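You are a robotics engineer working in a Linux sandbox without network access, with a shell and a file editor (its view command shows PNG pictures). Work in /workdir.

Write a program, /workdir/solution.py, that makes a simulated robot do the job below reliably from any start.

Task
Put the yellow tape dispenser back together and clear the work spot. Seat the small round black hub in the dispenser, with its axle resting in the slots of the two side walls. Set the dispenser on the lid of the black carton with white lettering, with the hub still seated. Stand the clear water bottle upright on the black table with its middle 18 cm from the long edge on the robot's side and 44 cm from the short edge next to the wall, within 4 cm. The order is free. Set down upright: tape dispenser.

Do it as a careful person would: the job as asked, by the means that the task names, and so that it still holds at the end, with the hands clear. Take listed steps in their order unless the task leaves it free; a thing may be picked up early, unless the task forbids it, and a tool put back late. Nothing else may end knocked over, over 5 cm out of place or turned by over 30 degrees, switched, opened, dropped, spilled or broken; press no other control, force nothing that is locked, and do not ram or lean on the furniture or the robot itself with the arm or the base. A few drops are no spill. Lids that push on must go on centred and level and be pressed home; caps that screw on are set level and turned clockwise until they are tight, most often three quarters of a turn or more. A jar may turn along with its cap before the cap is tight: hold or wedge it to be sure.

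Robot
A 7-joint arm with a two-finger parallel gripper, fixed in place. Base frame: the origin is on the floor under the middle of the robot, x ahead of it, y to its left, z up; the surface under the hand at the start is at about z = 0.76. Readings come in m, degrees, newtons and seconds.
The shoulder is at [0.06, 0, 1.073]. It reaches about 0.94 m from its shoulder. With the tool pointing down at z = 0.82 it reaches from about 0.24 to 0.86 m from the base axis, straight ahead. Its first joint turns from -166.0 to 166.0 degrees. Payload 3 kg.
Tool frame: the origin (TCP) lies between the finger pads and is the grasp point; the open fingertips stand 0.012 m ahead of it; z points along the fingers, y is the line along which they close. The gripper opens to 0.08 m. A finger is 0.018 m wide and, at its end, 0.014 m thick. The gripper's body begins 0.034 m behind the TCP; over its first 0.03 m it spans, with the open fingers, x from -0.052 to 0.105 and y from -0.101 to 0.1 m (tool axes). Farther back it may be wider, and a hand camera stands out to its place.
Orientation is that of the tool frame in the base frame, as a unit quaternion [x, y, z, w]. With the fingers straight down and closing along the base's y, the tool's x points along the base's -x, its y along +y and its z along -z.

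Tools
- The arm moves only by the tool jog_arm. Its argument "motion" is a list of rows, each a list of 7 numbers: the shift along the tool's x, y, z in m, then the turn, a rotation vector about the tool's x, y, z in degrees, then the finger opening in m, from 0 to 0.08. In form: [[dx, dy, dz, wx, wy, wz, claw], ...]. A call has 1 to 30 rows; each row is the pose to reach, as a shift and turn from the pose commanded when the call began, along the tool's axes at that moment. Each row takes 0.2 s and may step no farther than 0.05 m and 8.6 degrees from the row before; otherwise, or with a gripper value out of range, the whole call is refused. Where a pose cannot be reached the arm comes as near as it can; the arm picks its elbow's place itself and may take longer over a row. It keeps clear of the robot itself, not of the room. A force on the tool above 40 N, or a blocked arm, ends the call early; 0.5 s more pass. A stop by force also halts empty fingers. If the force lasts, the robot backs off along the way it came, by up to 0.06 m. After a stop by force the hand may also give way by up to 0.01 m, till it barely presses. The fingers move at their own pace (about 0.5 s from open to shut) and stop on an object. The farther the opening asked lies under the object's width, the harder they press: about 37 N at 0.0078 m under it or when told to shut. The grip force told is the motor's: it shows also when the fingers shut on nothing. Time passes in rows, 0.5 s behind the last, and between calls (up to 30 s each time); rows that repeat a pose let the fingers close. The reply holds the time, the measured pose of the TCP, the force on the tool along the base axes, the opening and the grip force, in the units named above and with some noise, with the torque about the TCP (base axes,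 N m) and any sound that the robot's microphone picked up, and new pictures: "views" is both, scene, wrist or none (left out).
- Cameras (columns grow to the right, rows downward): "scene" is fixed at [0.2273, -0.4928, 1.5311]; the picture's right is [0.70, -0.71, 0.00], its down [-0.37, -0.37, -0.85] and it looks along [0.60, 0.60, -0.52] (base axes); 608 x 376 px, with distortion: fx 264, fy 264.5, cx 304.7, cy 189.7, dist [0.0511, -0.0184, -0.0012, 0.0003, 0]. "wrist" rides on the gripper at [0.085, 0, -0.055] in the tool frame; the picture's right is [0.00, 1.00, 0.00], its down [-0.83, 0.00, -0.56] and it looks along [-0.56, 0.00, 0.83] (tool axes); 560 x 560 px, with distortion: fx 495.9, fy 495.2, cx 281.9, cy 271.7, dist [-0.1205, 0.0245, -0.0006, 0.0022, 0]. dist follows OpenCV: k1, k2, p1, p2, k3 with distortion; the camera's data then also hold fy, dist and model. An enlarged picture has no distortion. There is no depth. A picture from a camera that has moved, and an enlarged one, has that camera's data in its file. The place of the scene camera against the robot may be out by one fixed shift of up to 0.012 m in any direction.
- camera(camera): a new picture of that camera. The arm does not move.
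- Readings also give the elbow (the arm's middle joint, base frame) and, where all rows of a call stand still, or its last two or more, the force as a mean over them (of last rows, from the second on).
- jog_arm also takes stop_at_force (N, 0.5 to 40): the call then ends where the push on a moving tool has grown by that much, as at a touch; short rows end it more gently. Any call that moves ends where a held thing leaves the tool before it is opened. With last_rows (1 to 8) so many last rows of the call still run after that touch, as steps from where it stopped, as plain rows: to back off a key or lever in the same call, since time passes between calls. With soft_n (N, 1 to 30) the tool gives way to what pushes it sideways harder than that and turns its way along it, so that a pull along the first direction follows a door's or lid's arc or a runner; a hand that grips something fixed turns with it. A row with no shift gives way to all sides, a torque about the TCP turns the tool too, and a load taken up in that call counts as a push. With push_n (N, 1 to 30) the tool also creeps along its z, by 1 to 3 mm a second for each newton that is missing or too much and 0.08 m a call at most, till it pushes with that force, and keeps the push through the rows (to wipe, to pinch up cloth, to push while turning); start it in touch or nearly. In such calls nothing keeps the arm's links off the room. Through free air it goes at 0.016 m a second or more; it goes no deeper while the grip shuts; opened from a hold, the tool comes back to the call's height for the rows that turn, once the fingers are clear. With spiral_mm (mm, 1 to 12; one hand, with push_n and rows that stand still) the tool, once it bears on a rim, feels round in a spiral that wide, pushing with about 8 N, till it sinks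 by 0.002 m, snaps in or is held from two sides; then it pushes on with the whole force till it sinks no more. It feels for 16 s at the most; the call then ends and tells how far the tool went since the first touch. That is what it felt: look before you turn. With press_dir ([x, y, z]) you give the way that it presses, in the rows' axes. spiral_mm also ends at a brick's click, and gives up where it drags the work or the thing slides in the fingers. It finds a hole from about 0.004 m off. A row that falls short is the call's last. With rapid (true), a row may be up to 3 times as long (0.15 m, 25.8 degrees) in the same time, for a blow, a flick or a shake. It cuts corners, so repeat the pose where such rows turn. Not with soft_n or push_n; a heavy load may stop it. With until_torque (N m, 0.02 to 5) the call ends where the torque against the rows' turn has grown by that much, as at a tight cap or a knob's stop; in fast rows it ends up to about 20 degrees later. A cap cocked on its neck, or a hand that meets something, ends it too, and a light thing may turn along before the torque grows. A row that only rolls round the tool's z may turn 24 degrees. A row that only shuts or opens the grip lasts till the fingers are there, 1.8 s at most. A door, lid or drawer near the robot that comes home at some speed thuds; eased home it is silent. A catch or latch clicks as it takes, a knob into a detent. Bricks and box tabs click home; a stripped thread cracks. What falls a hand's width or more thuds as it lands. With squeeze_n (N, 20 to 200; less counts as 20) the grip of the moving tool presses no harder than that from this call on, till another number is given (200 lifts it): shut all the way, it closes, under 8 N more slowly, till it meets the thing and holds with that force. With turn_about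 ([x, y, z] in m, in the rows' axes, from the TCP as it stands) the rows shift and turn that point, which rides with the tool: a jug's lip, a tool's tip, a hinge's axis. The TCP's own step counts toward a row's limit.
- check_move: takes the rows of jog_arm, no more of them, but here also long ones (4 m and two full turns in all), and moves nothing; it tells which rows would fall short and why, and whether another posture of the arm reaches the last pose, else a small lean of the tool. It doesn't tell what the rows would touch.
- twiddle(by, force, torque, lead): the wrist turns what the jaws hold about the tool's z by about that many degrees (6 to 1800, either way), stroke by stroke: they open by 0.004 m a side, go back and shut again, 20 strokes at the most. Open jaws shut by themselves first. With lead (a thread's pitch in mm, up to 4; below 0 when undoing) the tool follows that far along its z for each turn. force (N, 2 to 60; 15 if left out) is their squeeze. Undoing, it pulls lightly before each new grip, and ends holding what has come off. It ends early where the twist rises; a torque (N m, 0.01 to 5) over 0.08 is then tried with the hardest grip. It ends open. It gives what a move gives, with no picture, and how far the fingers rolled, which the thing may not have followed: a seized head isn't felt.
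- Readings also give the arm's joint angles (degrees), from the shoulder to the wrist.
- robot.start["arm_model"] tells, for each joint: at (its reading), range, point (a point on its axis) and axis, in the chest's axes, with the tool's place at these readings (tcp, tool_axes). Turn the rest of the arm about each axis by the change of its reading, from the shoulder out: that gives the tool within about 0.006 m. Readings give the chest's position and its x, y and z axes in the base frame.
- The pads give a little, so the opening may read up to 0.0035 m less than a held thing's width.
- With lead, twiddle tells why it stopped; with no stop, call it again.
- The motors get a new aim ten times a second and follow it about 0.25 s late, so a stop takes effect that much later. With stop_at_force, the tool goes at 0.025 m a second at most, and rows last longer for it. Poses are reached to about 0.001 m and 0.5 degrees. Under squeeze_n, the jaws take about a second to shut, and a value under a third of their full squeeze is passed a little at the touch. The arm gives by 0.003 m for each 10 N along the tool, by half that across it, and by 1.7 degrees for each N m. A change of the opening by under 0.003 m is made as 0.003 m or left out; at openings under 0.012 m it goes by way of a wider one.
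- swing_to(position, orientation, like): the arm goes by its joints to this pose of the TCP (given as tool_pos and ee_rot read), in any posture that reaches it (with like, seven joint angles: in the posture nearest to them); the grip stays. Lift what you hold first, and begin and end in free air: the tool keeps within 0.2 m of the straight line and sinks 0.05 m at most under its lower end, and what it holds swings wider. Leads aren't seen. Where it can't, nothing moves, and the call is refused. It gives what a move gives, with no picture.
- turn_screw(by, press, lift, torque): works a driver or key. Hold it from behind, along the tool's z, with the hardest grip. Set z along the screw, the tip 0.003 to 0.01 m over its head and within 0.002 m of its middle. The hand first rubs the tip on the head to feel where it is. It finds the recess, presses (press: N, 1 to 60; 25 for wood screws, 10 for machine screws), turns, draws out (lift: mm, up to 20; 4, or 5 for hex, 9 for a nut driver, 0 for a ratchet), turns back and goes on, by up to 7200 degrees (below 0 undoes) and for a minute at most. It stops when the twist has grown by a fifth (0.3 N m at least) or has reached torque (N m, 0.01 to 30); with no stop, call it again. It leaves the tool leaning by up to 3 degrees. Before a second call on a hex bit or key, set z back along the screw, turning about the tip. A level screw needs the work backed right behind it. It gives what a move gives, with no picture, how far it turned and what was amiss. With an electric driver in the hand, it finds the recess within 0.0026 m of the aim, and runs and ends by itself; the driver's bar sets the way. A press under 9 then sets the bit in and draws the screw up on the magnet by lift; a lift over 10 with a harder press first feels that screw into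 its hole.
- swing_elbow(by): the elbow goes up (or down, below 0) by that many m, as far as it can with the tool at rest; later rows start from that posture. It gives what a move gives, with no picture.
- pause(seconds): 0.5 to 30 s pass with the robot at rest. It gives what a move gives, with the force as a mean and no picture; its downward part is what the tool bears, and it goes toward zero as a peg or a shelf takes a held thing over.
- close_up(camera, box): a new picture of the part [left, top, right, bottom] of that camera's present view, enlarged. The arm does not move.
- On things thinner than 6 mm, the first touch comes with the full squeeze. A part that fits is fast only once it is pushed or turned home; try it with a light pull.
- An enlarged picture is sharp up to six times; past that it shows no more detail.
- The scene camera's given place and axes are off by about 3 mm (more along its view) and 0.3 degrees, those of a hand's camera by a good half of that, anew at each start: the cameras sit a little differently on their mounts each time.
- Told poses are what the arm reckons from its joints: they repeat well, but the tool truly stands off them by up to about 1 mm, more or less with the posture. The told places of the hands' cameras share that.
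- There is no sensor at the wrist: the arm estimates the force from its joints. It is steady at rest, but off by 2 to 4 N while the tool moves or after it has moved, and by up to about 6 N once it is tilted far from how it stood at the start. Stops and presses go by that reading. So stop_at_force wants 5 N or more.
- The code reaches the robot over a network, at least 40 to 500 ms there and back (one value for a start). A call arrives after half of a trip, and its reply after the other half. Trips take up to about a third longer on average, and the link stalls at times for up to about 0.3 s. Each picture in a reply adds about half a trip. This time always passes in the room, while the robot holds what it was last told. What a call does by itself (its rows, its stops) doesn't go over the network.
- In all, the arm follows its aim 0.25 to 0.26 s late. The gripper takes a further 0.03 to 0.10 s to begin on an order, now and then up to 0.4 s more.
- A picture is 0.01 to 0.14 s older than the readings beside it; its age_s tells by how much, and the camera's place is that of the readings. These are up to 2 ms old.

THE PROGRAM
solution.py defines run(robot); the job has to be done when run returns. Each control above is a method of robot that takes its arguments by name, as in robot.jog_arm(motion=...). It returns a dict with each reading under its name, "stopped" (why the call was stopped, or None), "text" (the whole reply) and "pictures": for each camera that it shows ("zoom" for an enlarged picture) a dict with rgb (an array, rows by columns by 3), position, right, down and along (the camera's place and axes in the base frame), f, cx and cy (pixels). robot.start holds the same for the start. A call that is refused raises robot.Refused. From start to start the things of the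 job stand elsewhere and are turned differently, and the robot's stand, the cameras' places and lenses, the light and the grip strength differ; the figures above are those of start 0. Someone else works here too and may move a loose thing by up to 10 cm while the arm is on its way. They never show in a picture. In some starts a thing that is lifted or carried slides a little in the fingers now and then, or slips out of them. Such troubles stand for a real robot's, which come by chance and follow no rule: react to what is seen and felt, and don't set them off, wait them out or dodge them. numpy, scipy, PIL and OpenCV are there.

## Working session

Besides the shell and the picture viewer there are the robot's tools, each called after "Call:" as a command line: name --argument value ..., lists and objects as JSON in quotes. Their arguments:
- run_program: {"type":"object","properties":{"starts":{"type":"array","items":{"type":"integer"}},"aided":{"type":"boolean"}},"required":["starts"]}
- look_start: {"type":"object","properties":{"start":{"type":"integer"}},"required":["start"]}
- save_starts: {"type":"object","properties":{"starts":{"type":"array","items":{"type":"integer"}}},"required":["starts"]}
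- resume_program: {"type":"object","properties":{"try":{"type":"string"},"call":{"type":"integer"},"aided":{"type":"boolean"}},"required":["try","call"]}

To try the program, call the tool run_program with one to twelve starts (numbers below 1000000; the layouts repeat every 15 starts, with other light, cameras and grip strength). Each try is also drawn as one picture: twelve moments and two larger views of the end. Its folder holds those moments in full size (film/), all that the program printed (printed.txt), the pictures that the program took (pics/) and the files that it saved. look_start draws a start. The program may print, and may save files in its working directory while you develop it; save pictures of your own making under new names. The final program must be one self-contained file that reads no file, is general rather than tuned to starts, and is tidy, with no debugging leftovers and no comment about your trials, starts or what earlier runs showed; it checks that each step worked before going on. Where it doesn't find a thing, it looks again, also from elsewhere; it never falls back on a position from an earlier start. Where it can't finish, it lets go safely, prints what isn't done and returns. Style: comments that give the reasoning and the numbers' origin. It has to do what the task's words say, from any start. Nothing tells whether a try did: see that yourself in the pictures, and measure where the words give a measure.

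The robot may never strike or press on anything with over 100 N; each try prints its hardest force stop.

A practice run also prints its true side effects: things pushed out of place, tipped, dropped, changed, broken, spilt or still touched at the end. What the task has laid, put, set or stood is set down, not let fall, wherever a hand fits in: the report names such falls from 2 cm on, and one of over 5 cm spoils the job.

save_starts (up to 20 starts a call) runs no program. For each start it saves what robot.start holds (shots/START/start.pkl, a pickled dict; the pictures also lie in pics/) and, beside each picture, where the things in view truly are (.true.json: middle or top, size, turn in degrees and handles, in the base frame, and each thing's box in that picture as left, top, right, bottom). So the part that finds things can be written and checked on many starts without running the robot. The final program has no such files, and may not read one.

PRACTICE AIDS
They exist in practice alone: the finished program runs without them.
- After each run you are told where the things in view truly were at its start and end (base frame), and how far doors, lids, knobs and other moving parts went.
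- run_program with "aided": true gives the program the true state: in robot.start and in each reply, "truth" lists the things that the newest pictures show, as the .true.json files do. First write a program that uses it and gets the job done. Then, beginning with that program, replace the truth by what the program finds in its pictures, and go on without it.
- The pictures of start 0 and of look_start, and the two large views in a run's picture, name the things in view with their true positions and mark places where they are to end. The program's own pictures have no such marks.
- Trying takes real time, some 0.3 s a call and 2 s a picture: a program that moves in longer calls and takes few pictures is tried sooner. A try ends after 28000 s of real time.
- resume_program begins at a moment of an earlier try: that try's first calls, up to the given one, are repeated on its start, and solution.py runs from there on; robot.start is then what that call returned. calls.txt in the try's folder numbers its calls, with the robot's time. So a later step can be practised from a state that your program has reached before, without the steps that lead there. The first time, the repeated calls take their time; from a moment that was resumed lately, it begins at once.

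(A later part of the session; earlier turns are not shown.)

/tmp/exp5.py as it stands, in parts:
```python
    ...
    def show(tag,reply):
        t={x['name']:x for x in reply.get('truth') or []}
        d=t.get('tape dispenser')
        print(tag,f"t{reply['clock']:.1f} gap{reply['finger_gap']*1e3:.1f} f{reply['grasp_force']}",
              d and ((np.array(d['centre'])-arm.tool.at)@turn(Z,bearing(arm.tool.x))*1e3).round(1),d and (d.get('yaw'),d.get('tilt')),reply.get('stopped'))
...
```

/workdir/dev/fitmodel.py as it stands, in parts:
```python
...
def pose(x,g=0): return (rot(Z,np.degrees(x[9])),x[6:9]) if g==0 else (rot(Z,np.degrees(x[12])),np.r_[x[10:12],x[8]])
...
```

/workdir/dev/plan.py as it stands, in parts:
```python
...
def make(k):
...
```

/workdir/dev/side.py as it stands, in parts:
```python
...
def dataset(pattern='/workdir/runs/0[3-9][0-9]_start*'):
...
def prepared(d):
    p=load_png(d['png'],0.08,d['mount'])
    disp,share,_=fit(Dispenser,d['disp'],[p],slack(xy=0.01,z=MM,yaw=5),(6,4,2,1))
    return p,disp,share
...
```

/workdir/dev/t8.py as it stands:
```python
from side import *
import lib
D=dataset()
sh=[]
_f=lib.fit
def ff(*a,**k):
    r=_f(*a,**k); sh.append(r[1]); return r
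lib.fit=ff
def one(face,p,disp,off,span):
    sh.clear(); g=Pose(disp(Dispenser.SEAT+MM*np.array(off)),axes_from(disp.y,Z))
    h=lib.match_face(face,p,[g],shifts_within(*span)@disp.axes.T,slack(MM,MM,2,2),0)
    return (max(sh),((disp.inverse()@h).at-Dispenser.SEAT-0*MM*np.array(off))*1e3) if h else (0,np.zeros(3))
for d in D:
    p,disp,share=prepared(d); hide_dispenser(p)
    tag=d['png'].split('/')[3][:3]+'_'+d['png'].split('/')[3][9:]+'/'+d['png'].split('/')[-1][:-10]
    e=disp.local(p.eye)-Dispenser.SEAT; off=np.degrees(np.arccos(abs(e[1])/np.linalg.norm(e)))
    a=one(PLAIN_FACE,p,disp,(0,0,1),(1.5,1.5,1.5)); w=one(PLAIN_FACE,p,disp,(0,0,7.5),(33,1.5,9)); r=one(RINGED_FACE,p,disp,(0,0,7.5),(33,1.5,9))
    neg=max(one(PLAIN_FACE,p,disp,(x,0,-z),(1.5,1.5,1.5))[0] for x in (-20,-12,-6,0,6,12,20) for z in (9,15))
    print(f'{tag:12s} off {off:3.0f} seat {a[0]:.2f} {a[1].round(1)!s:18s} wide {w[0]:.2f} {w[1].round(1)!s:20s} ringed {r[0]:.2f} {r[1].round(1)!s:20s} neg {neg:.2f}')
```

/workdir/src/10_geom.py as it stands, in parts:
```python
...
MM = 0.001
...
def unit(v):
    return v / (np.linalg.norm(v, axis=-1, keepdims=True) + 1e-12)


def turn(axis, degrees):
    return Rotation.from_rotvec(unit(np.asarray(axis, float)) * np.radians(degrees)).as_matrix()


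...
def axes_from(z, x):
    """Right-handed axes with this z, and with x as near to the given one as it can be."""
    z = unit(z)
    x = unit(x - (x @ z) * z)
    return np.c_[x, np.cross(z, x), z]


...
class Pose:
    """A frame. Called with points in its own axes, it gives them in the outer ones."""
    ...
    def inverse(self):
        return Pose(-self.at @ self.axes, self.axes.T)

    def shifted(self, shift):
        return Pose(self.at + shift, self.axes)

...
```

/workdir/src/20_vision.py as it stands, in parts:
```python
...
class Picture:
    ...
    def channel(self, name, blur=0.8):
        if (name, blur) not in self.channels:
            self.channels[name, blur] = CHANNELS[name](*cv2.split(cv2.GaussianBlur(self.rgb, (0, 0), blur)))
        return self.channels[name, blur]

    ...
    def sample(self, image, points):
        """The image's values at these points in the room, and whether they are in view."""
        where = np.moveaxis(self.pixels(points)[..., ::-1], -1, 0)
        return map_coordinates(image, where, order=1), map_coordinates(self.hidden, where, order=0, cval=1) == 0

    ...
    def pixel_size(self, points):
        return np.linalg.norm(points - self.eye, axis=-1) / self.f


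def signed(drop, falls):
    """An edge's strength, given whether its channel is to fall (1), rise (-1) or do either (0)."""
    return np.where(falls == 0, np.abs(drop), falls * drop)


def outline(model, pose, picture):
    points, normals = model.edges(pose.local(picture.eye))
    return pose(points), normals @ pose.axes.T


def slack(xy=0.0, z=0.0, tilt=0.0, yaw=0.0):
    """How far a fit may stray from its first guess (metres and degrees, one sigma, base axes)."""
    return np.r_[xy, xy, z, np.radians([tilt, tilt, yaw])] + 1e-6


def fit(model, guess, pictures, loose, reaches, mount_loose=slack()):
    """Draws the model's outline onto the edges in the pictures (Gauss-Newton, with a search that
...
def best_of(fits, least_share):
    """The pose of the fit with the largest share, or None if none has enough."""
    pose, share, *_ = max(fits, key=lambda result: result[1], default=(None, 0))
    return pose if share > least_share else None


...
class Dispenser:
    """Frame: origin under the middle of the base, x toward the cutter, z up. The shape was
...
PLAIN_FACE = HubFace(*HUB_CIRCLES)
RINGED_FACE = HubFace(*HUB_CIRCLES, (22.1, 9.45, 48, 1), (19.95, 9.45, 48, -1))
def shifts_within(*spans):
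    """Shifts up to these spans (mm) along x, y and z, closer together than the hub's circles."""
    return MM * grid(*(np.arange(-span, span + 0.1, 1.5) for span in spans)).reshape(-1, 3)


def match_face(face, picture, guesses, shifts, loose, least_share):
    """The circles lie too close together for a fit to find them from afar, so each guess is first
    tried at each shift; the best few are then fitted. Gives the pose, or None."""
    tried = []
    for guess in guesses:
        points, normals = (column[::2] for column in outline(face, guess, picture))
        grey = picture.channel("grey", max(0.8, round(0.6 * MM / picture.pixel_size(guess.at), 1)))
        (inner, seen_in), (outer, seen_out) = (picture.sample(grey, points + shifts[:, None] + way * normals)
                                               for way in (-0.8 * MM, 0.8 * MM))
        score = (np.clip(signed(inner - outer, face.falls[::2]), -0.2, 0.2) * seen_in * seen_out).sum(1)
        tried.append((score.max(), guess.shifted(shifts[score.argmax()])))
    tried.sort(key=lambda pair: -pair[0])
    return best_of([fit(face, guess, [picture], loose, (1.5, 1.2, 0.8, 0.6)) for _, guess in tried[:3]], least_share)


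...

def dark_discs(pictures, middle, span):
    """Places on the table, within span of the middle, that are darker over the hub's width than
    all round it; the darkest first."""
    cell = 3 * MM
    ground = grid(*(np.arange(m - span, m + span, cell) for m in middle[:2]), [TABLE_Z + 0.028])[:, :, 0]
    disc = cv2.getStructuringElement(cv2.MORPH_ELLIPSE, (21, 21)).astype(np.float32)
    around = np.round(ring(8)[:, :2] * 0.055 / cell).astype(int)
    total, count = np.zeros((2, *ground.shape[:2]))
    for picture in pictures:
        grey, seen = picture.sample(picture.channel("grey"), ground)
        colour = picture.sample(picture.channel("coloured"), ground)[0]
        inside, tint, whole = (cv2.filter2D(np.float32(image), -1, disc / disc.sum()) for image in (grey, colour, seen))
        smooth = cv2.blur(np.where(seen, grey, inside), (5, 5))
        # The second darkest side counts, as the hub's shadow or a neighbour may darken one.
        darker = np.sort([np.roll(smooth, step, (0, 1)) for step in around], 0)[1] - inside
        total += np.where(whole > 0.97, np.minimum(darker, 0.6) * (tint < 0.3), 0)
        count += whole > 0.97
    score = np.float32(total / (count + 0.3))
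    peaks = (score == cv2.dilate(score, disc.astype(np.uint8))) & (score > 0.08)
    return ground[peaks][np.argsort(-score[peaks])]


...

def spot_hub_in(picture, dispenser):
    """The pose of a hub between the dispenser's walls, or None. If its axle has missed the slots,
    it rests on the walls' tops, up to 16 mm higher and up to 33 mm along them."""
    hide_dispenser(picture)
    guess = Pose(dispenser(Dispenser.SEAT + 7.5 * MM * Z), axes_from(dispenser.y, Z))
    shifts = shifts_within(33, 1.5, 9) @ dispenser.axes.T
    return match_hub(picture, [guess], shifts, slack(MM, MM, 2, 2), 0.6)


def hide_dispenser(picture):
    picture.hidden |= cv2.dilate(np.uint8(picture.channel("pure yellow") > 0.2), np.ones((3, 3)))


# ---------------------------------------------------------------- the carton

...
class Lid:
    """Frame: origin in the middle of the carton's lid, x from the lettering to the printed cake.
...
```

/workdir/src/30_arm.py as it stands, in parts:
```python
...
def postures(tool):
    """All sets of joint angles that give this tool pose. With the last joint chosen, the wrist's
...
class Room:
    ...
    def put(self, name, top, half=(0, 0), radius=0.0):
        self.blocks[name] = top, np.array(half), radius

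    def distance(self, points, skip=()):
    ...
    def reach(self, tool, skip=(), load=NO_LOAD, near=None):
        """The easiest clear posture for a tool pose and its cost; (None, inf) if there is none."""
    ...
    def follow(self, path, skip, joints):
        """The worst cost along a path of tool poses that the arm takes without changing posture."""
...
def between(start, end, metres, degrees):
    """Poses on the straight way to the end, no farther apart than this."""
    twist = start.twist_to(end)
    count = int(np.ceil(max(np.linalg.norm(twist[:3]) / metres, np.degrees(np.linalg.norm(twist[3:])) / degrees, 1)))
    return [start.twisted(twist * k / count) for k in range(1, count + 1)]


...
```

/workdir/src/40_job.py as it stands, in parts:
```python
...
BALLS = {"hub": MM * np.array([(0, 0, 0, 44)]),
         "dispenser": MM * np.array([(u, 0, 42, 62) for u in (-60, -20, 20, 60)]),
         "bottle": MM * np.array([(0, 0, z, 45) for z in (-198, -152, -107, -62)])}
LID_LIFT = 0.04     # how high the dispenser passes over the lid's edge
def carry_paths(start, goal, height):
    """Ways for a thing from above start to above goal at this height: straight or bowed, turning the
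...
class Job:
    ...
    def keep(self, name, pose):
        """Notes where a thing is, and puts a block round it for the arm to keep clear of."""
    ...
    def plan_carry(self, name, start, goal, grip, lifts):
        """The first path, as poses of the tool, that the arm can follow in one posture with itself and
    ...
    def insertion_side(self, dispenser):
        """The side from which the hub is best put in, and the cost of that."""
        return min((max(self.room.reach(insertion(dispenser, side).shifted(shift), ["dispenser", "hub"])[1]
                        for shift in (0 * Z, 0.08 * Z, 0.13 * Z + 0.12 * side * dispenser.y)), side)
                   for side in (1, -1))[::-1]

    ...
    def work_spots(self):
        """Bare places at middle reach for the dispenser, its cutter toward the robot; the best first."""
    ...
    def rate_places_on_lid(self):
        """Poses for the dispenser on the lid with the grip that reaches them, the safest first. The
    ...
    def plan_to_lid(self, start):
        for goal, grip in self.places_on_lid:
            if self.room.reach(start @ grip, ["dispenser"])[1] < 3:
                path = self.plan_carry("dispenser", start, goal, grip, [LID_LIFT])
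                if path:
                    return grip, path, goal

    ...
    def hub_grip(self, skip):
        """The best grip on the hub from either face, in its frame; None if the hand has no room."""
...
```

View /tmp/a.png

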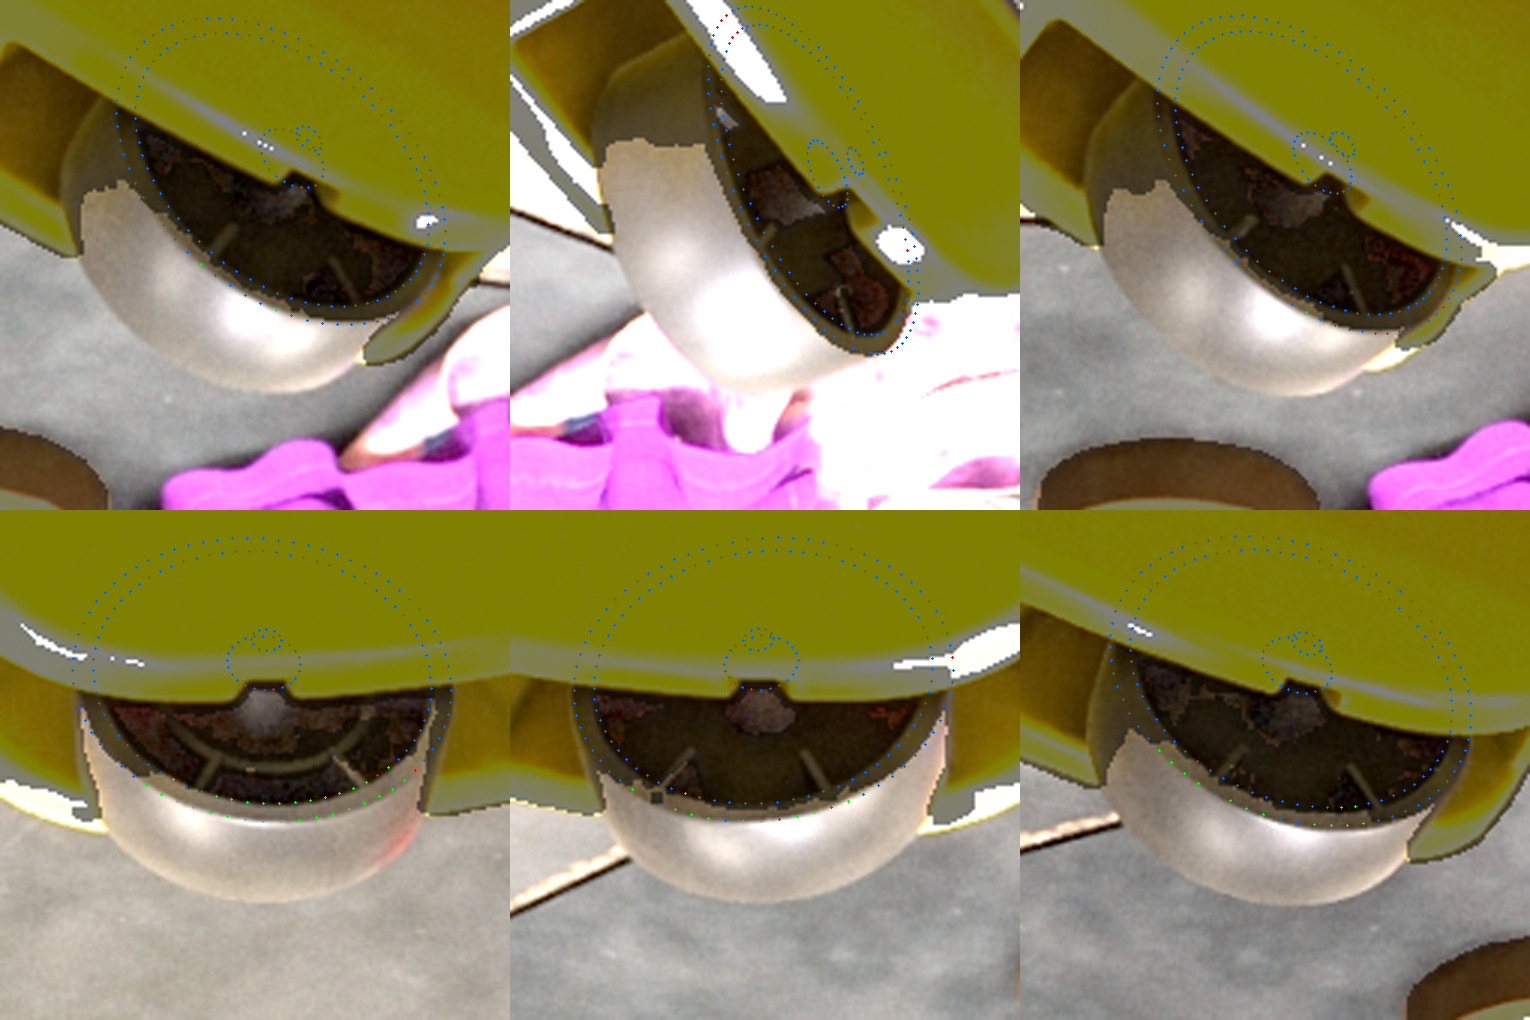

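```bash
cd /workdir; python3 - <<'E'
s=open('src/20_vision.py').read()
s=s.replace('''def hide_dispenser(picture):
    picture.hidden |= cv2.dilate(np.uint8(picture.channel("pure yellow") > 0.2), np.ones((3, 3)))
''','''def hide_dispenser(picture):
    """Only bright yellow is hidden, with its pale highlights: the hub mirrors the walls in a dim yellow."""
    yellow = cv2.morphologyEx(np.uint8(picture.channel("yellow") > 35), cv2.MORPH_CLOSE, np.ones((13, 13)))
    picture.hidden |= cv2.dilate(yellow, np.ones((3, 3)))
''')
open('src/20_vision.py','w').write(s)
E
cd dev; OMP_NUM_THREADS=1 python3 t8.py
```

```text
034_53/130   off  48 seat 0.92 [-0.4  1.4 -0.3]   wide 0.92 [-0.6  1.6 -0.8]     ringed 0.73 [-0.6  1.7 -0.7]     neg 0.69
034_53/133   off  54 seat 0.84 [-0.4 -1.7  0.1]   wide 0.84 [-0.2 -1.6  0.3]     ringed 0.91 [-0.2 -1.7  0.4]     neg 0.60
034_53/177   off  58 seat 0.90 [ 1.4 -1.8  2.1]   wide 0.89 [-2.7  1.1  0.4]     ringed 0.70 [-2.8  1.2  0.6]     neg 0.67
034_54/134   off  52 seat 0.92 [ 1.  -1.3  1.6]   wide 0.98 [ 0.1 -0.1  1.3]     ringed 0.78 [-0.   1.7  0.1]     neg 0.58
034_54/137   off  51 seat 0.98 [-0.3 -1.3  0.9]   wide 0.96 [-1.2 -1.8  0.1]     ringed 0.96 [-1.  -2.1  0.2]     neg 0.62
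034_54/178   off  45 seat 0.79 [-0.3 -1.5  1.2]   wide 0.58 [ 9.3 -2.  17.1]     ringed 0.89 [ 0.2 -0.1  2.6]     neg 0.62
034_55/132   off  51 seat 0.85 [ 0.6 -0.   1.9]   wide 0.86 [ 0.4 -1.4  0.9]     ringed 0.92 [ 0.4 -1.6  1. ]     neg 0.53
034_56/135   off  51 seat 0.83 [-1.6  1.5 -0.3]   wide 0.90 [-0.1 -0.2  1.3]     ringed 0.67 [-1.8  1.4  0.1]     neg 0.59
034_56/139   off  51 seat 0.84 [-0.2  0.   1.1]   wide 0.86 [-1.4 -1.5 -0.1]     ringed 0.90 [-1.5 -1.6 -0. ]     neg 0.64
034_56/177   off  36 seat 0.86 [-0.1 -1.5  1.1]   wide 0.47 [13.  -1.4 15.4]     ringed 0.89 [ 0.4 -0.4  1.7]     neg 0.55
034_57/142   off  51 seat 0.88 [ 0.2 -1.4  0.7]   wide 0.53 [25.4 -0.1 16.6]     ringed 0.93 [ 0.3 -1.3  0.9]     neg 0.71
034_57/184   off  35 seat 0.84 [0.8 0.1 1.5]      wide 0.48 [ 6.2 -1.6 13.5]     ringed 0.89 [ 0.4 -0.4  1.6]     neg 0.60
034_58/170   off  64 seat 0.71 [1.8 0.1 2.2]      wide 0.71 [-1.2  1.8 -0.1]     ringed 0.61 [1.7 0.2 2.7]        neg 0.55
034_58/174   off  43 seat 0.96 [0.1 0.  0.8]      wide 0.94 [-0.2 -1.4 -0.1]     ringed 0.97 [-0.1 -1.4 -0.1]     neg 0.46
034_58/214   off  17 seat 0.72 [0.1 0.2 2. ]      wide 0.66 [ 0.1 -1.4  1.3]     ringed 0.78 [ 0.1 -1.4  1.3]     neg 0.48
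034_59/144   off  51 seat 0.88 [ 0.1 -1.4  0.8]   wide 0.47 [24.  -1.5 16.3]     ringed 0.92 [ 0.3 -1.3  1. ]     neg 0.54
034_59/185   off  34 seat 0.93 [0.8 0.1 1.6]      wide 0.44 [ 6.8  0.4 13.5]     ringed 0.96 [ 0.  -1.4  1.3]     neg 0.62
034_61/137   off  48 seat 0.98 [-1.3  1.2  0.3]   wide 0.94 [-1.3  1.5 -0.3]     ringed 0.74 [-0.5  1.2 -0. ]     neg 0.69
034_61/141   off  55 seat 0.90 [-0.  -1.3  0.8]   wide 0.90 [ 0.2 -1.3  1. ]     ringed 0.92 [-0.4 -1.6  0.4]     neg 0.57
034_61/185   off  58 seat 0.89 [ 0.1 -0.4  1.7]   wide 0.87 [-1.6  0.9  0.9]     ringed 0.68 [-2.1  0.9  0.4]     neg 0.56
040_51/137   off  51 seat 0.86 [-0.9 -2.1 -0.3]   wide 0.90 [-0.8 -1.9 -0. ]     ringed 0.92 [ 0.3 -1.5  1.1]     neg 0.52
040_51/183   off  45 seat 0.85 [-1.3 -1.5  0.9]   wide 0.41 [ 4.4 -1.8 16.9]     ringed 0.85 [0.  1.  3.2]        neg 0.62
040_52/150   off  51 seat 0.96 [1.7 1.1 2.7]      wide 0.90 [-0.1 -1.9  0.4]     ringed 0.94 [ 0.4 -1.8  1.2]     neg 0.60
040_52/199   off  35 seat 0.89 [0.7 0.2 1.3]      wide 0.41 [ 7.5  1.4 14.7]     ringed 0.91 [ 0.3 -0.   1.3]     neg 0.69
040_55/138   off  51 seat 0.88 [ 0.2 -1.4  0.7]   wide 0.88 [ 0.2 -1.3  1. ]     ringed 0.93 [ 0.4 -1.4  0.9]     neg 0.50
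040_55/184   off  58 seat 0.81 [ 0.4 -0.   1.7]   wide 0.81 [-1.4  1.2  0.9]     ringed 0.58 [-2.5  1.5  0.4]     neg 0.50
040_63/147   off  52 seat 0.96 [ 1.1 -0.   1.3]   wide 0.94 [-0.1  1.5  0. ]     ringed 0.72 [-1.   1.7 -0.1]     neg 0.59
040_63/151   off  52 seat 0.92 [ 0.1 -1.3  0.6]   wide 0.92 [-0.1 -1.5  0.2]     ringed 0.96 [-0.1 -1.6  0.2]     neg 0.56
040_63/291   off  64 seat 0.71 [0.1 1.  0.5]      wide 0.74 [-2.6  1.9 -1.7]     ringed 0.61 [ 3.2 -1.4  2.8]     neg 0.57
040_63/295   off  43 seat 0.96 [1.2 1.5 2.4]      wide 0.96 [ 0.1 -1.6  0.2]     ringed 0.97 [ 0.1 -1.8  0.2]     neg 0.53
040_63/443   off  43 seat 0.98 [0.9 0.  1.2]      wide 0.98 [0.1 1.6 0.2]        ringed 0.77 [0.4 1.3 0.2]        neg 0.57
040_63/446   off  64 seat 0.76 [-0.1 -1.2  0.7]   wide 0.73 [-2.5 -2.2 -1.6]     ringed 0.81 [-1.1 -1.6 -0.4]     neg 0.63
040_63/589   off  79 seat 0.91 [0.2 0.3 0.7]      wide 0.91 [0.4 0.4 1. ]        ringed 0.57 [-7.2  1.5 -0.3]     neg 0.94
040_63/593   off  41 seat 0.98 [ 0.5 -1.3  0.7]   wide 1.00 [1.  0.  1.3]        ringed 0.99 [ 0.8 -0.3  1.4]     neg 0.65
040_63/602   off  41 seat 1.00 [1.2 1.3 0.6]      wide 1.00 [1.2 1.6 0.1]        ringed 0.83 [1.  1.5 1. ]        neg 0.68
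040_63/605   off  79 seat 0.84 [ 0.3 -0.4  0.7]   wide 0.45 [-4.5  0.6 14.8]     ringed 0.49 [ 1.   2.  17.3]     neg 0.91
040_63/738   off  52 seat 0.91 [0.8 1.4 0.1]      wide 0.94 [0.8 1.3 0.3]        ringed 0.72 [0.  1.4 0. ]        neg 0.58
040_63/741   off  52 seat 0.85 [ 0.1 -1.4  0.7]   wide 0.46 [24.  -1.4 15. ]     ringed 0.91 [-0.  -1.7  0.2]     neg 0.59
040_63/878   off  64 seat 0.72 [0.5 0.2 0.6]      wide 0.78 [-2.5  1.9 -1.9]     ringed 0.49 [-1.6 -1.6  4.4]     neg 0.60
040_63/881   off  43 seat 0.98 [-0.  -1.7 -0.1]   wide 0.98 [ 0.1 -1.6  0.1]     ringed 0.98 [ 0.1 -1.8  0.2]     neg 0.53
040_63/890   off  43 seat 0.98 [0.8 1.2 0.9]      wide 0.98 [0.6 1.5 0.4]        ringed 0.80 [0.8 1.5 0.4]        neg 0.64
040_63/893   off  64 seat 0.74 [ 0.  -1.1  0.7]   wide 0.75 [-2.5 -2.2 -1.5]     ringed 0.82 [-1.2 -1.5 -0.4]     neg 0.65
040_63/1034  off  79 seat 0.88 [1.8 0.2 2. ]      wide 0.74 [-7.4  1.8  1.5]     ringed 0.78 [-0.4 -0.5 -1. ]     neg 1.00
040_63/1037  off  41 seat 1.00 [ 1.1 -1.4  0.6]   wide 1.00 [ 1.1 -1.6  0.1]     ringed 0.99 [ 1.  -1.7  0.2]     neg 0.63
040_63/1176  off  41 seat 1.00 [1.2 1.3 0.6]      wide 1.00 [ 0.5 -0.1  1.4]     ringed 0.70 [1.2 0.  1.3]        neg 0.61
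040_63/1179  off  79 seat 0.87 [ 0.2 -0.4  0.8]   wide 0.51 [-20.8  -1.5  11.7]  ringed 0.75 [-0.1 -0.1  0. ]     neg 0.87
040_63/1312  off  52 seat 0.92 [0.6 1.3 0.1]      wide 0.90 [ 0.   1.5 -0. ]     ringed 0.77 [-0.   1.1  1. ]     neg 0.73
040_63/1315  off  52 seat 0.86 [-0.2 -1.7 -0.1]   wide 0.53 [23.8 -1.2 14.9]     ringed 0.91 [-0.1 -1.6  0.2]     neg 0.59
040_64/139   off  52 seat 0.90 [-0.3 -1.3  1. ]   wide 0.90 [-0.5 -1.5  0.5]     ringed 0.95 [1.4 1.2 3. ]        neg 0.57
040_64/188   off  36 seat 0.80 [ 0.1 -0.1  1.2]   wide 0.38 [ 7.4 -1.6 13.7]     ringed 0.88 [ 0.3 -0.1  1.4]     neg 0.53
040_65/099   off  41 seat 0.98 [0.1 1.4 0.8]      wide 0.98 [0.2 0.1 1.4]        ringed 0.99 [0.1 0.4 1.6]        neg 0.61
040_65/149   off  34 seat 0.93 [0.9 0.  1.7]      wide 0.45 [ 9.2  1.4 11.9]     ringed 0.37 [ 7.7 -1.3 10.1]     neg 0.73
040_65/151   off  90 seat 0.62 [ 1.5 -1.9  2.4]   wide 0.44 [-9.  -2.1  6. ]     ringed 0.22 [-9.  -2.1  6. ]     neg 0.76
040_65/276   off  16 seat 0.70 [0.  1.6 2. ]      wide 0.68 [ 0.2 -1.4  1.3]     ringed 0.53 [ 0.2 -1.5  1.5]     neg 0.49
040_65/280   off  85 seat 0.65 [ 1.4 -0.5 -0.2]   wide 0.64 [ 1.4 -0.5  0.2]     ringed 0.47 [ 1.4 -1.1  0.2]     neg 0.82
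040_65/422   off  54 seat 0.82 [-0.3 -1.8  0.2]   wide 0.82 [-0.2 -1.7  0.4]     ringed 0.64 [1.8 1.3 2.7]        neg 0.57
040_66/249   off  51 seat 0.92 [1.4 1.6 2.3]      wide 0.92 [-0.2 -0.2  0.4]     ringed 0.93 [ 0.3 -0.   1.1]     neg 0.62
040_66/282   off  63 seat 0.77 [-1.1 -0.2  0.7]   wide 0.74 [-1.9 -1.   0.2]     ringed 0.83 [-0.2  0.2  1.5]     neg 0.67
040_66/285   off  43 seat 1.00 [-1.3  1.5  0.8]   wide 1.00 [-1.4  1.8  0.3]     ringed 0.80 [-0.  -1.3  3. ]     neg 0.61
040_66/399   off  41 seat 1.00 [-0.2 -1.4  0.6]   wide 1.00 [-0.3  0.   1.2]     ringed 0.97 [-0.5 -0.2  1.3]     neg 0.53
040_66/428   off  41 seat 0.98 [0.1 1.7 1.2]      wide 0.98 [ 0.  -0.1  2.6]     ringed 0.73 [-0.  -0.   2.7]     neg 0.68
040_66/432   off  79 seat 0.89 [0.1 1.1 1. ]      wide 0.46 [-22.4  -1.5  16.5]  ringed 0.46 [-18.2  -1.7   1.8]  neg 0.91
040_66/573   off  52 seat 1.00 [1.2 1.1 2.2]      wide 0.96 [ 1.8 -0.3  3.6]     ringed 0.78 [ 3.1 -1.6  4.1]     neg 0.62
040_66/576   off  51 seat 0.89 [-0.1  1.3  1.2]   wide 0.92 [-1.9 -1.6 -1.1]     ringed 0.94 [-1.  -0.4 -0. ]     neg 0.59
040_66/622   off  45 seat 0.91 [-0.3  0.1  2.3]   wide 0.40 [24.1 -1.5 16.7]     ringed 0.92 [-1.2 -1.6  1.2]     neg 0.67
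040_66/685   off  29 seat 0.92 [-1.2  1.4  2.4]   wide 0.49 [-1.7 -1.2 11.5]     ringed 0.96 [-1.1 -1.5  1.4]     neg 0.65
040_67/283   off  42 seat 0.00 [0. 0. 0.]         wide 0.04 [-31.7  -1.3   8.9]  ringed 0.04 [-31.7  -1.3   8.9]  neg 0.00
040_67/286   off  64 seat 0.20 [ 1.3 -1.5 -0.2]   wide 0.45 [-16.7  -0.2   4.6]  ringed 0.47 [-13.8  -1.5   6.4]  neg 0.47
040_67/327   off  42 seat 0.96 [1.2 1.5 2.5]      wide 0.96 [ 0.1 -1.7  0.2]     ringed 0.97 [ 0.3 -1.6  1.2]     neg 0.50
040_67/360   off  41 seat 0.96 [ 0.2 -1.4  0.6]   wide 1.00 [ 0.7 -1.7 -0.1]     ringed 0.99 [-0.3  1.2  2.7]     neg 0.53
040_67/401   off  16 seat 0.69 [0.  0.2 1.8]      wide 0.65 [ 0.6 -1.4  1.2]     ringed 0.76 [ 0.2 -1.4  1.2]     neg 0.61
040_68/147   off  51 seat 0.88 [-0.5 -1.5 -0.1]   wide 0.40 [25.7 -1.7 16.8]     ringed 0.93 [-0.4 -1.4  0.2]     neg 0.58
040_68/196   off  58 seat 0.89 [-1.4  1.3  0.5]   wide 0.89 [-1.3  1.2  0.7]     ringed 0.68 [-2.4  1.6  0.3]     neg 0.53
040_68/198   off  62 seat 0.60 [-1.1 -0.6  0.9]   wide 0.60 [-4.  -2.  -0.4]     ringed 0.75 [ 0.  -0.   1.4]     neg 0.69
040_69/143   off  51 seat 0.92 [0.5 0.  1.9]      wide 0.92 [1.  0.1 1.7]        ringed 0.93 [-0.4 -1.7  0.4]     neg 0.54
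040_69/192   off  45 seat 0.83 [-0.8 -1.3  1.1]   wide 0.48 [10.6 -2.2 17.3]     ringed 0.90 [-1.2 -1.5  1.1]     neg 0.55
040_70/174   off  51 seat 0.92 [ 0.7 -0.1  1.9]   wide 0.48 [25.6 -0.2 16.7]     ringed 0.95 [ 0.3 -1.4  1. ]     neg 0.56
040_70/221   off  63 seat 0.74 [-0.2 -0.3  1.1]   wide 0.72 [-3.1  1.4 -1.3]     ringed 0.67 [-0.  -0.4  1.2]     neg 0.60
```

```bash
cd /workdir; python3 - <<'E'
s=open('src/20_vision.py').read()
a=s.index('def match_face('); b=s.index('def dark_discs')
s=s[:a]+'''def face_fits(face, picture, guesses, shifts, loose):
    """The circles lie too close together for a fit to find them from afar, so each guess is first
    tried at each shift; the best few are then fitted."""
    tried = []
    for guess in guesses:
        points, normals = (column[::2] for column in outline(face, guess, picture))
        grey = picture.channel("grey", max(0.8, round(0.6 * MM / picture.pixel_size(guess.at), 1)))
        (inner, seen_in), (outer, seen_out) = (picture.sample(grey, points + shifts[:, None] + way * normals)
                                               for way in (-0.8 * MM, 0.8 * MM))
        score = (np.clip(signed(inner - outer, face.falls[::2]), -0.2, 0.2) * seen_in * seen_out).sum(1)
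        tried.append((score.max(), guess.shifted(shifts[score.argmax()])))
    tried.sort(key=lambda pair: -pair[0])
    return [fit(face, guess, [picture], loose, (1.5, 1.2, 0.8, 0.6)) for _, guess in tried[:3]]


def match_hub(picture, guesses, shifts, loose, least_share):
    """The hub's pose, or None. The plain face has fewer circles to tell it from other round things,
    so more of them have to fit."""
    return (best_of(face_fits(RINGED_FACE, picture, guesses, shifts, loose), least_share)
            or best_of(face_fits(PLAIN_FACE, picture, guesses, shifts, loose), least_share + 0.1))


'''+s[b:]
a=s.index('def spot_hub_in('); b=s.index('def hide_dispenser')
s=s[:a]+'''def spot_hub_in(picture, dispenser):
    """The pose of a hub between the dispenser's walls, or None. If its axle has missed the slots, it
    rests on the walls' tops, 9 to 18 mm higher. A view along the walls does not tell the two apart."""
    seated = Pose(dispenser(Dispenser.SEAT), axes_from(dispenser.y, Z))
    if abs(unit(picture.eye - seated.at) @ dispenser.y) < 0.35:
        return None
    hide_dispenser(picture)
    on_walls = [seated.shifted(MM * (along * dispenser.x + 13.5 * Z)) for along in range(-30, 31, 12)]
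    fits = [face_fits(PLAIN_FACE, picture, guesses, shifts_within(*spans) @ dispenser.axes.T, slack(MM, MM, 2, 2))
            for guesses, spans in (([seated], (1.5, 1.5, 1.5)), (on_walls, (6, 1.5, 4.5)))]
    return best_of(sum(fits, []), 0.68)


'''+s[b:]
open('src/20_vision.py','w').write(s)
E
cd dev; cat > t8.py <<'E'
from side import *
import lib
D=dataset()
sh=[]
_f=lib.fit
def ff(*a,**k):
    r=_f(*a,**k); sh.append(round(float(r[1]),2)); return r
lib.fit=ff
n=0;ok=0;wrong=0; negn=0;negok=0;negseat=0
for d in D:
    p,disp,share=prepared(d); sh.clear(); h=lib.spot_hub_in(p,disp)
    tag=d['png'].split('/')[3][:3]+'_'+d['png'].split('/')[3][9:]+'/'+d['png'].split('/')[-1][:-10]
    e=None if h is None else ((disp.inverse()@h).at-Dispenser.SEAT)*1e3
    if e is None or np.linalg.norm(e)>3.2: print(tag,e,sh)
    if e is None: continue
    n+=1
    for x in (-20,-8,8,20,30):
        fake=disp.shifted(-MM*(x*disp.x+(15-0.15*x)*Z)); h=lib.spot_hub_in(p,fake); negn+=1
        if h:
            e=((fake.inverse()@h).at-Dispenser.SEAT)*1e3
            if np.linalg.norm(e)<4: negseat+=1
            elif np.linalg.norm(e-[x,0,15-0.15*x])<4: negok+=1
            else: wrong+=1
print(len(D),n,'neg',negn,'found right',negok,'said seated',negseat,'wrong',wrong)
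E
OMP_NUM_THREADS=1 python3 t8.py
```

```text
034_58/214 None [0.66, 0.28, 0.4, 0.41]
040_63/589 None []
040_63/605 None []
040_63/1034 None []
040_63/1179 None []
040_65/151 None []
040_65/276 None [0.68, 0.23, 0.46, 0.44]
040_65/280 None []
040_66/432 None []
040_67/283 None [0.0, 0.04, 0.02, 0.03]
040_67/286 None [0.13, 0.38, 0.45, 0.38]
040_67/401 None [0.65, 0.43, 0.23, 0.23]
040_68/198 None [0.6, 0.35, 0.29, 0.22]
78 65 neg 325 found right 283 said seated 0 wrong 39
```

```bash
cd /workdir; sed -i 's/return best_of(sum(fits, \[\]), 0.68)/return best_of(sum(fits, []), 0.6)/' src/20_vision.py; cd dev; sed -i 's/else: wrong+=1/else: wrong+=1; W.append((e-[x,0,15-0.15*x]).round(0))/; s/^n=0;/W=[];n=0;/' t8.py; echo 'print(np.array(W).astype(int).tolist())' >> t8.py; OMP_NUM_THREADS=1 python3 t8.py; cut -c1-180 ../runs/040_start62/log.txt | head -40
```

```text
040_63/589 None []
040_63/605 None []
040_63/1034 None []
040_63/1179 None []
040_65/151 None []
040_65/280 None []
040_66/432 None []
040_67/283 None [0.0, 0.04, 0.02, 0.03]
040_67/286 None [0.13, 0.38, 0.45, 0.38]
040_68/198 None [0.6, 0.35, 0.29, 0.22]
78 68 neg 340 found right 298 said seated 0 wrong 41
[[3, -2, 3], [3, -2, 3], [3, -2, 3], [3, -2, 3], [3, 2, 4], [3, 2, 3], [3, 2, 3], [3, 2, 3], [3, 2, 3], [-4, -2, 0], [3, 2, 3], [3, 2, 3], [3, 2, 3], [3, 2, 3], [3, 2, 3], [-3, 2, 0], [4, -2, 3], [4, 2, 4], [4, 2, 4], [3, -2, 3], [3, 2, 3], [-3, 2, -2], [-3, 2, -2], [-3, 2, -2], [4, 2, 4], [4, 2, 4], [3, -2, 3], [3, -2, 3], [3, 2, 3], [3, 2, 3], [3, 2, 3], [3, 2, 4], [-4, -2, -2], [-4, -2, -2], [-4, -1, -2], [-4, -2, -1], [-5, 2, 3], [3, 2, 3], [3, 2, 3], [3, -2, 3], [3, -2, 4]]
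[   0.0 #0] > survey
[  28.2 #19]   find_lid [ 720.3  445.2 1037.7] az-0.3 zt0.0@143 | true [0.719, 0.448, 1.034] 90.0 None  shares[0.73, 0.0, 0.0, 0.0, 0.0, 0.0]
[  28.2 #19]   survey None  
[  28.2 #19] > calibrate
[  34.0 #22]   find_hub [ 567.1 -166.1  781.3] az-0.6 zt12.0@32 | true [0.565, -0.165, 0.781] 120.0 13  shares[0.9, 0.89, 0.9]
[  48.9 #30]   calibrate None   shares[0.75, 0.98, 0.95, 0.93, 0.93, 0.97]
[  56.7 #33]   find_dispenser [947.8 -49.7 760. ] az-96.8 zt0.0@164 | true [0.948, -0.049, 0.811] -7.0 0  shares[0.95, 0.95, 0.46, 0.46, 0.19]
[  59.9 #35]   find_hub [ 564.9 -164.4  781.2] az-1.4 zt13.0@29 | true [0.565, -0.165, 0.781] 120.0 13  shares[0.91, 0.92, 0.91]
[  59.9 #35] > bring_to_work_spot
[  68.1 #40]   refit Dispenser [947.9 -49.6 760. ] az-96.8 zt0.0@167 shares[0.94]
[  70.3 #42]   refit Dispenser [948.1 -49.9 760. ] az-96.7 zt0.0@156 shares[0.98]
[  82.7 #51]   feel False  | q[-2 70 -3 51 -2 34 96] gap 0.045 F[ 1.3 -1.3  0.4] z 0.8276
[  82.7 #51]   approach [948.2 -49.8 760. ] az-96.7 zt0.0@156  
[  84.8 #52]    (moved tape dispenser [ 0.948 -0.049  0.811] -> [ 0.926 -0.047  0.819] -7.0 18 )
[  88.2 #54]   clasp None  | q[ 0 61 -4 67 -3 28 98] gap 0.0138 F[-0.4 -0.9  4.9] z 0.8340
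[ 112.2 #69]    stopped: stopped in row 12: the force on the tool changed by as much as was asked; the commanded pose now lies on the r [0.0, -1.6, -3.4] 0.0138
[ 113.4 #70]   feel True  | q[ -81   42   47  113  -42   47 -151] gap 0.0138 F[ 1.2 -1.4 -5.5] z 0.8348
[ 118.6 #73]   bring_to_work_spot None  
[ 126.3 #77]   find_dispenser [ 532. -370.  760.] az141.6 zt0.0@-146 | true [0.533, -0.371, 0.811] -128.0 0  shares[0.98, 0.98, 0.67, 0.67, 0.1]
[ 130.5 #79]   find_hub [ 565.1 -164.1  781.2] az-0.6 zt13.0@28 | true [0.565, -0.165, 0.781] 120.0 13  shares[0.92, 0.92, 0.91]
[ 130.5 #79] > bring_to_work_spot
[ 141.4 #84]   refit Dispenser [ 532.6 -370.5  760. ] az141.6 zt0.0@174 shares[0.93]
[ 143.6 #86]   refit Dispenser [ 531.2 -369.   760.2] az141.6 zt0.0@159 shares[1.0]
[ 155.9 #95]   feel False  | q[ -38   29    0  120    0   30 -180] gap 0.08 F[1.5 0.1 0.7] z 0.8116
[ 155.9 #95]   approach [ 532.1 -369.7  760.2] az141.6 zt0.0@159  
[ 159.3 #97]   clasp None  | q[ -38   29    0  120    0   30 -180] gap 0.0669 F[ 2.7  0.2 -0.1] z 0.8116
[ 167.5 #102]    stopped: stopped in row 14: the force on the tool changed by as much as was asked; the commanded pose now lies on the r [0.4, 0.4, -5.9] 0.0669
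[ 168.7 #103]   feel True  | q[ -39   29    1  120   -1   30 -179] gap 0.0669 F[ 0.7  0.8 -5.7] z 0.8117
[ 173.3 #106]   bring_to_work_spot None  
[ 180.3 #109]   find_dispenser [ 532.5 -369.6  759.8] az142.1 zt0.0@-133 | true [0.533, -0.37, 0.811] -128.0 0  shares[0.98, 0.98, 0.67, 0.67, 0.1]
[ 183.2 #111]   find_hub [ 565.1 -164.7  781.2] az-1.3 zt13.0@28 | true [0.565, -0.165, 0.781] 120.0 13  shares[0.91, 0.92, 0.91]
[ 183.2 #111] > bring_to_work_spot
[ 193.8 #116]   refit Dispenser [ 532.7 -369.9  759.9] az142.1 zt0.0@179 shares[0.93]
[ 196.0 #118]   refit Dispenser [ 531.3 -368.4  760.1] az142.1 zt0.0@163 shares[1.0]
[ 208.4 #127]   feel False  | q[ -40   29    2  120   -2   31 -179] gap 0.079 F[ 1.5 -0.9  0.8] z 0.8122
[ 208.4 #127]   approach [ 532.6 -369.4  760.1] az142.1 zt0.0@163  
[ 211.7 #129]   clasp None  | q[ -40   29    2  120   -2   31 -179] gap 0.0667 F[ 1.8 -0.6  0.7] z 0.8122
[ 219.8 #134]    stopped: stopped in row 14: the force on the tool changed by as much as was asked; the commanded pose now lies on the r [0.8, -0.2, -6.9] 0.0667
[ 221.0 #135]   feel True  | q[ -39   29    1  120   -1   30 -179] gap 0.0667 F[-0.6  0.5 -5.4] z 0.8123
[ 226.0 #138]   bring_to_work_spot None  
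```

```bash
cd /workdir; sed -i 's/(\[seated\], (1.5, 1.5, 1.5)), (on_walls, (6, 1.5, 4.5))/([seated], (3, 0, 3)), (on_walls, (6, 0, 4.5))/' src/20_vision.py; cd dev; OMP_NUM_THREADS=1 python3 t8.py | tail -8; cat > t9.py <<'E'
from plan import *
j=make(2); j.lid=Pose([.7203,.4452,1.0377],turn(Z,-0.3)); j.room.put('carton',j.lid,half=Lid.HALF); j.places_on_lid=j.rate_places_on_lid()
for p,g in j.places_on_lid: print(show(p),g.at.round(4),j.room.reach(p.shifted(LID_LIFT*Z)@g,['dispenser'])[1])
for at,az in (((.532,-.370,.76),141.6),((.5325,-.3696,.7598),142.1)):
    d=j.keep('dispenser',Pose(at,turn(Z,az)))
    print('side',j.insertion_side(d),'lid',j.plan_to_lid(d) is not None,'hubgrip',j.hub_grip(['hub']) is not None)
    for goal,grip in j.places_on_lid:
        print('  ',j.room.reach(d@grip,['dispenser']), j.plan_carry('dispenser',d,goal,grip,[LID_LIFT]) is not None)
print([show(p) for p in j.work_spots()[:4]])
E
OMP_NUM_THREADS=1 python3 t9.py
```

```text
040_65/151 None []
040_65/280 None []
040_66/432 None []
040_67/283 None [0.0, 0.01, 0.0, 0.09]
040_67/286 None [0.17, 0.38, 0.4, 0.4]
040_68/198 None [0.6, 0.42, 0.31, 0.25]
78 68 neg 340 found right 318 said seated 0 wrong 16
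[[23, 0, -15], [3, 1, 3], [3, 1, 3], [3, 1, 3], [3, 1, 3], [3, -1, 3], [3, -1, 3], [3, 1, 3], [3, -1, 3], [3, 1, 3], [3, 1, 3], [3, -1, 4], [2, 0, 4], [-4, 0, 0], [3, 1, 3], [3, 1, 3]]
([0.7203, 0.4452, 1.0377], np.float64(179.7), np.float64(0.0)) [0.0083 0.     0.051 ] 0.01205734843798631
([0.7203, 0.4452, 1.0377], np.float64(-135.3), np.float64(0.0)) [0.0083 0.     0.051 ] 0.024607176954688764
([0.7203, 0.4452, 1.0377], np.float64(-150.3), np.float64(0.0)) [0.0083 0.     0.051 ] 0.0008597897706585601
([0.7203, 0.4452, 1.0377], np.float64(-165.3), np.float64(0.0)) [0.0083 0.     0.051 ] 0.005671849288426415
side (1, np.float64(0.17589741235624232)) lid False hubgrip True
   (array([ -38.58163183,   29.19761208,    0.30772433,  128.21921345,
         -1.4674314 ,    6.58561529, -178.5       ]), np.float64(0.5612511311582706)) False
   (array([ -38.58163183,   29.19761208,    0.30772433,  128.21921345,
         -1.4674314 ,    6.58561529, -178.5       ]), np.float64(0.5612511311582706)) False
   (array([ -38.58163183,   29.19761208,    0.30772433,  128.21921345,
         -1.4674314 ,    6.58561529, -178.5       ]), np.float64(0.5612511311582706)) False
   (array([ -38.58163183,   29.19761208,    0.30772433,  128.21921345,
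         -1.4674314 ,    6.58561529, -178.5       ]), np.float64(0.5612511311582706)) False
side (1, np.float64(0.17435617530172798)) lid False hubgrip True
   (array([-3.82369588e+01,  2.92408586e+01,  1.64565941e-01,  1.28185024e+02,
       -2.09406964e-01,  6.57435375e+00, -1.80000000e+02]), np.float64(0.5617226867425092)) False
   (array([-3.82369588e+01,  2.92408586e+01,  1.64565941e-01,  1.28185024e+02,
       -2.09406964e-01,  6.57435375e+00, -1.80000000e+02]), np.float64(0.5617226867425092)) False
   (array([-3.82369588e+01,  2.92408586e+01,  1.64565941e-01,  1.28185024e+02,
       -2.09406964e-01,  6.57435375e+00, -1.80000000e+02]), np.float64(0.5617226867425092)) False
   (array([-3.82369588e+01,  2.92408586e+01,  1.64565941e-01,  1.28185024e+02,
       -2.09406964e-01,  6.57435375e+00, -1.80000000e+02]), np.float64(0.5617226867425092)) False
[([0.5328, -0.3694, 0.76], np.float64(142.0), np.float64(0.0)), ([0.4762, -0.3747, 0.76], np.float64(138.0), np.float64(0.0)), ([0.5328, -0.3694, 0.76], np.float64(162.0), np.float64(0.0)), ([0.5059, -0.4015, 0.76], np.float64(158.0), np.float64(0.0))]
```

```bash
cd /workdir/dev; cat >> t9.py <<'E'
print()
for d in (Pose([0.5328, -0.3694, 0.76],turn(Z,142)),Pose((.5325,-.3696,.7598),turn(Z,142.1)),Pose((.532,-.370,.76),turn(Z,141.6))):
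  goal,grip=j.places_on_lid[0]; name='dispenser'; start=d; self=j
  joints,_=self.room.reach(start@grip,[name]); climb=max(goal.at[2]-start.at[2],0)
  for path in carry_paths(start,goal,start.at[2]+climb+LID_LIFT):
    centres = np.array([pose(BALLS[name][:, :3]) for pose in path])
    high, low = ((self.room.distance(centres - below * Z, [name, "table"]) - BALLS[name][:, 3]).min(1) for below in (0, climb))
    belows = np.r_[np.linspace(climb, 0, np.argmin(low > 0.1)), np.zeros(len(path))]
    tools = [pose.shifted(-below * Z) @ grip for pose, below in zip(path, belows)]
    tools[:1] = between(start @ grip, tools[0], 0.06, 10)
    print(high.min().round(5),high[0].round(3),high[-1].round(5),np.argmin(low>0.1),len(path),self.room.follow([*tools, goal @ grip], [name], joints))
  print()
E
OMP_NUM_THREADS=1 python3 t9.py | tail -36
```

```text
       -2.09406964e-01,  6.57435375e+00, -1.80000000e+02]), np.float64(0.5617226867425092)) False
[([0.5328, -0.3694, 0.76], np.float64(142.0), np.float64(0.0)), ([0.4762, -0.3747, 0.76], np.float64(138.0), np.float64(0.0)), ([0.5328, -0.3694, 0.76], np.float64(162.0), np.float64(0.0)), ([0.5059, -0.4015, 0.76], np.float64(158.0), np.float64(0.0))]

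0.02 0.272 0.02 0 18 0.1663849711046944
0.02 0.272 0.02 0 28 inf
0.02 0.272 0.02 0 18 0.22191970230232558
0.02 0.272 0.02 0 28 inf
0.02 0.272 0.02 0 18 0.9086527073405846
0.02 0.272 0.02 0 28 inf
0.0177 0.272 0.02 0 18 0.2956963129342986
0.0177 0.272 0.02 0 28 inf
0.02 0.272 0.02 0 18 inf
0.02 0.272 0.02 0 28 inf

0.02 0.272 0.02 0 18 inf
0.02 0.272 0.02 0 28 inf
0.02 0.272 0.02 0 18 inf
0.02 0.272 0.02 0 28 inf
0.02 0.272 0.02 0 18 inf
0.02 0.272 0.02 0 28 inf
0.0177 0.272 0.02 0 18 inf
0.0177 0.272 0.02 0 28 inf
0.02 0.272 0.02 0 18 inf
0.02 0.272 0.02 0 28 inf

0.02 0.272 0.02 0 18 inf
0.02 0.272 0.02 0 28 inf
0.02 0.272 0.02 0 18 inf
0.02 0.272 0.02 0 28 inf
0.02 0.272 0.02 0 18 inf
0.02 0.272 0.02 0 28 inf
0.0177 0.272 0.02 0 18 inf
0.0177 0.272 0.02 0 28 inf
0.02 0.272 0.02 0 18 inf
0.02 0.272 0.02 0 28 inf
```

```bash
cd /workdir/dev; cat > t9.py <<'E'
from plan import *
np.set_printoptions(suppress=True,linewidth=200)
j=make(2); j.lid=Pose([.7203,.4452,1.0377],turn(Z,-0.3)); j.room.put('carton',j.lid,half=Lid.HALF); j.places_on_lid=j.rate_places_on_lid()
for d in (Pose((.5325,-.3696,.7598),turn(Z,142.1)),):
  goal,grip=j.places_on_lid[0]; name='dispenser'; start=d; self=j
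  joints,_=self.room.reach(start@grip,[name]); climb=max(goal.at[2]-start.at[2],0)
  for path in list(carry_paths(start,goal,start.at[2]+climb+LID_LIFT))[:1]:
    tools = [pose @ grip for pose in path]
    tools[:1] = between(start @ grip, tools[0], 0.06, 10)
    for t in tools[:8]:
        joints,c=self.room.reach(t,[name],near=joints); print(t.at.round(3),joints.round(0),round(c,2),len(postures(t)))
E
OMP_NUM_THREADS=1 python3 t9.py | tail -36
```

```text
[ 0.526 -0.365  0.864] [ -38.   22.    0.  130.   -0.   13. -180.] 0.31 72
[ 0.526 -0.365  0.917] [ -39.   15.    0.  130.   -0.   19. -180.] 0.15 75
[ 0.526 -0.365  0.97 ] [ -39.    9.    1.  129.   -0.   26. -180.] 0.14 78
[ 0.526 -0.365  1.023] [ -40.    4.    2.  126.   -0.   34. -180.] 0.14 83
[ 0.526 -0.365  1.076] [-128.   -1.   89.  123.    2.   41. -182.] 26.69 88
[ 0.526 -0.365  1.129] [-114.  -10.   73.  118.   13.   50. -189.] 2.8 83
[ 0.537 -0.317  1.129] [-103.  -15.   65.  121.   18.   50. -190.] 1.63 84
[ 0.548 -0.269  1.129] [ -92.  -18.   60.  124.   19.   50. -189.] 1.29 88
```

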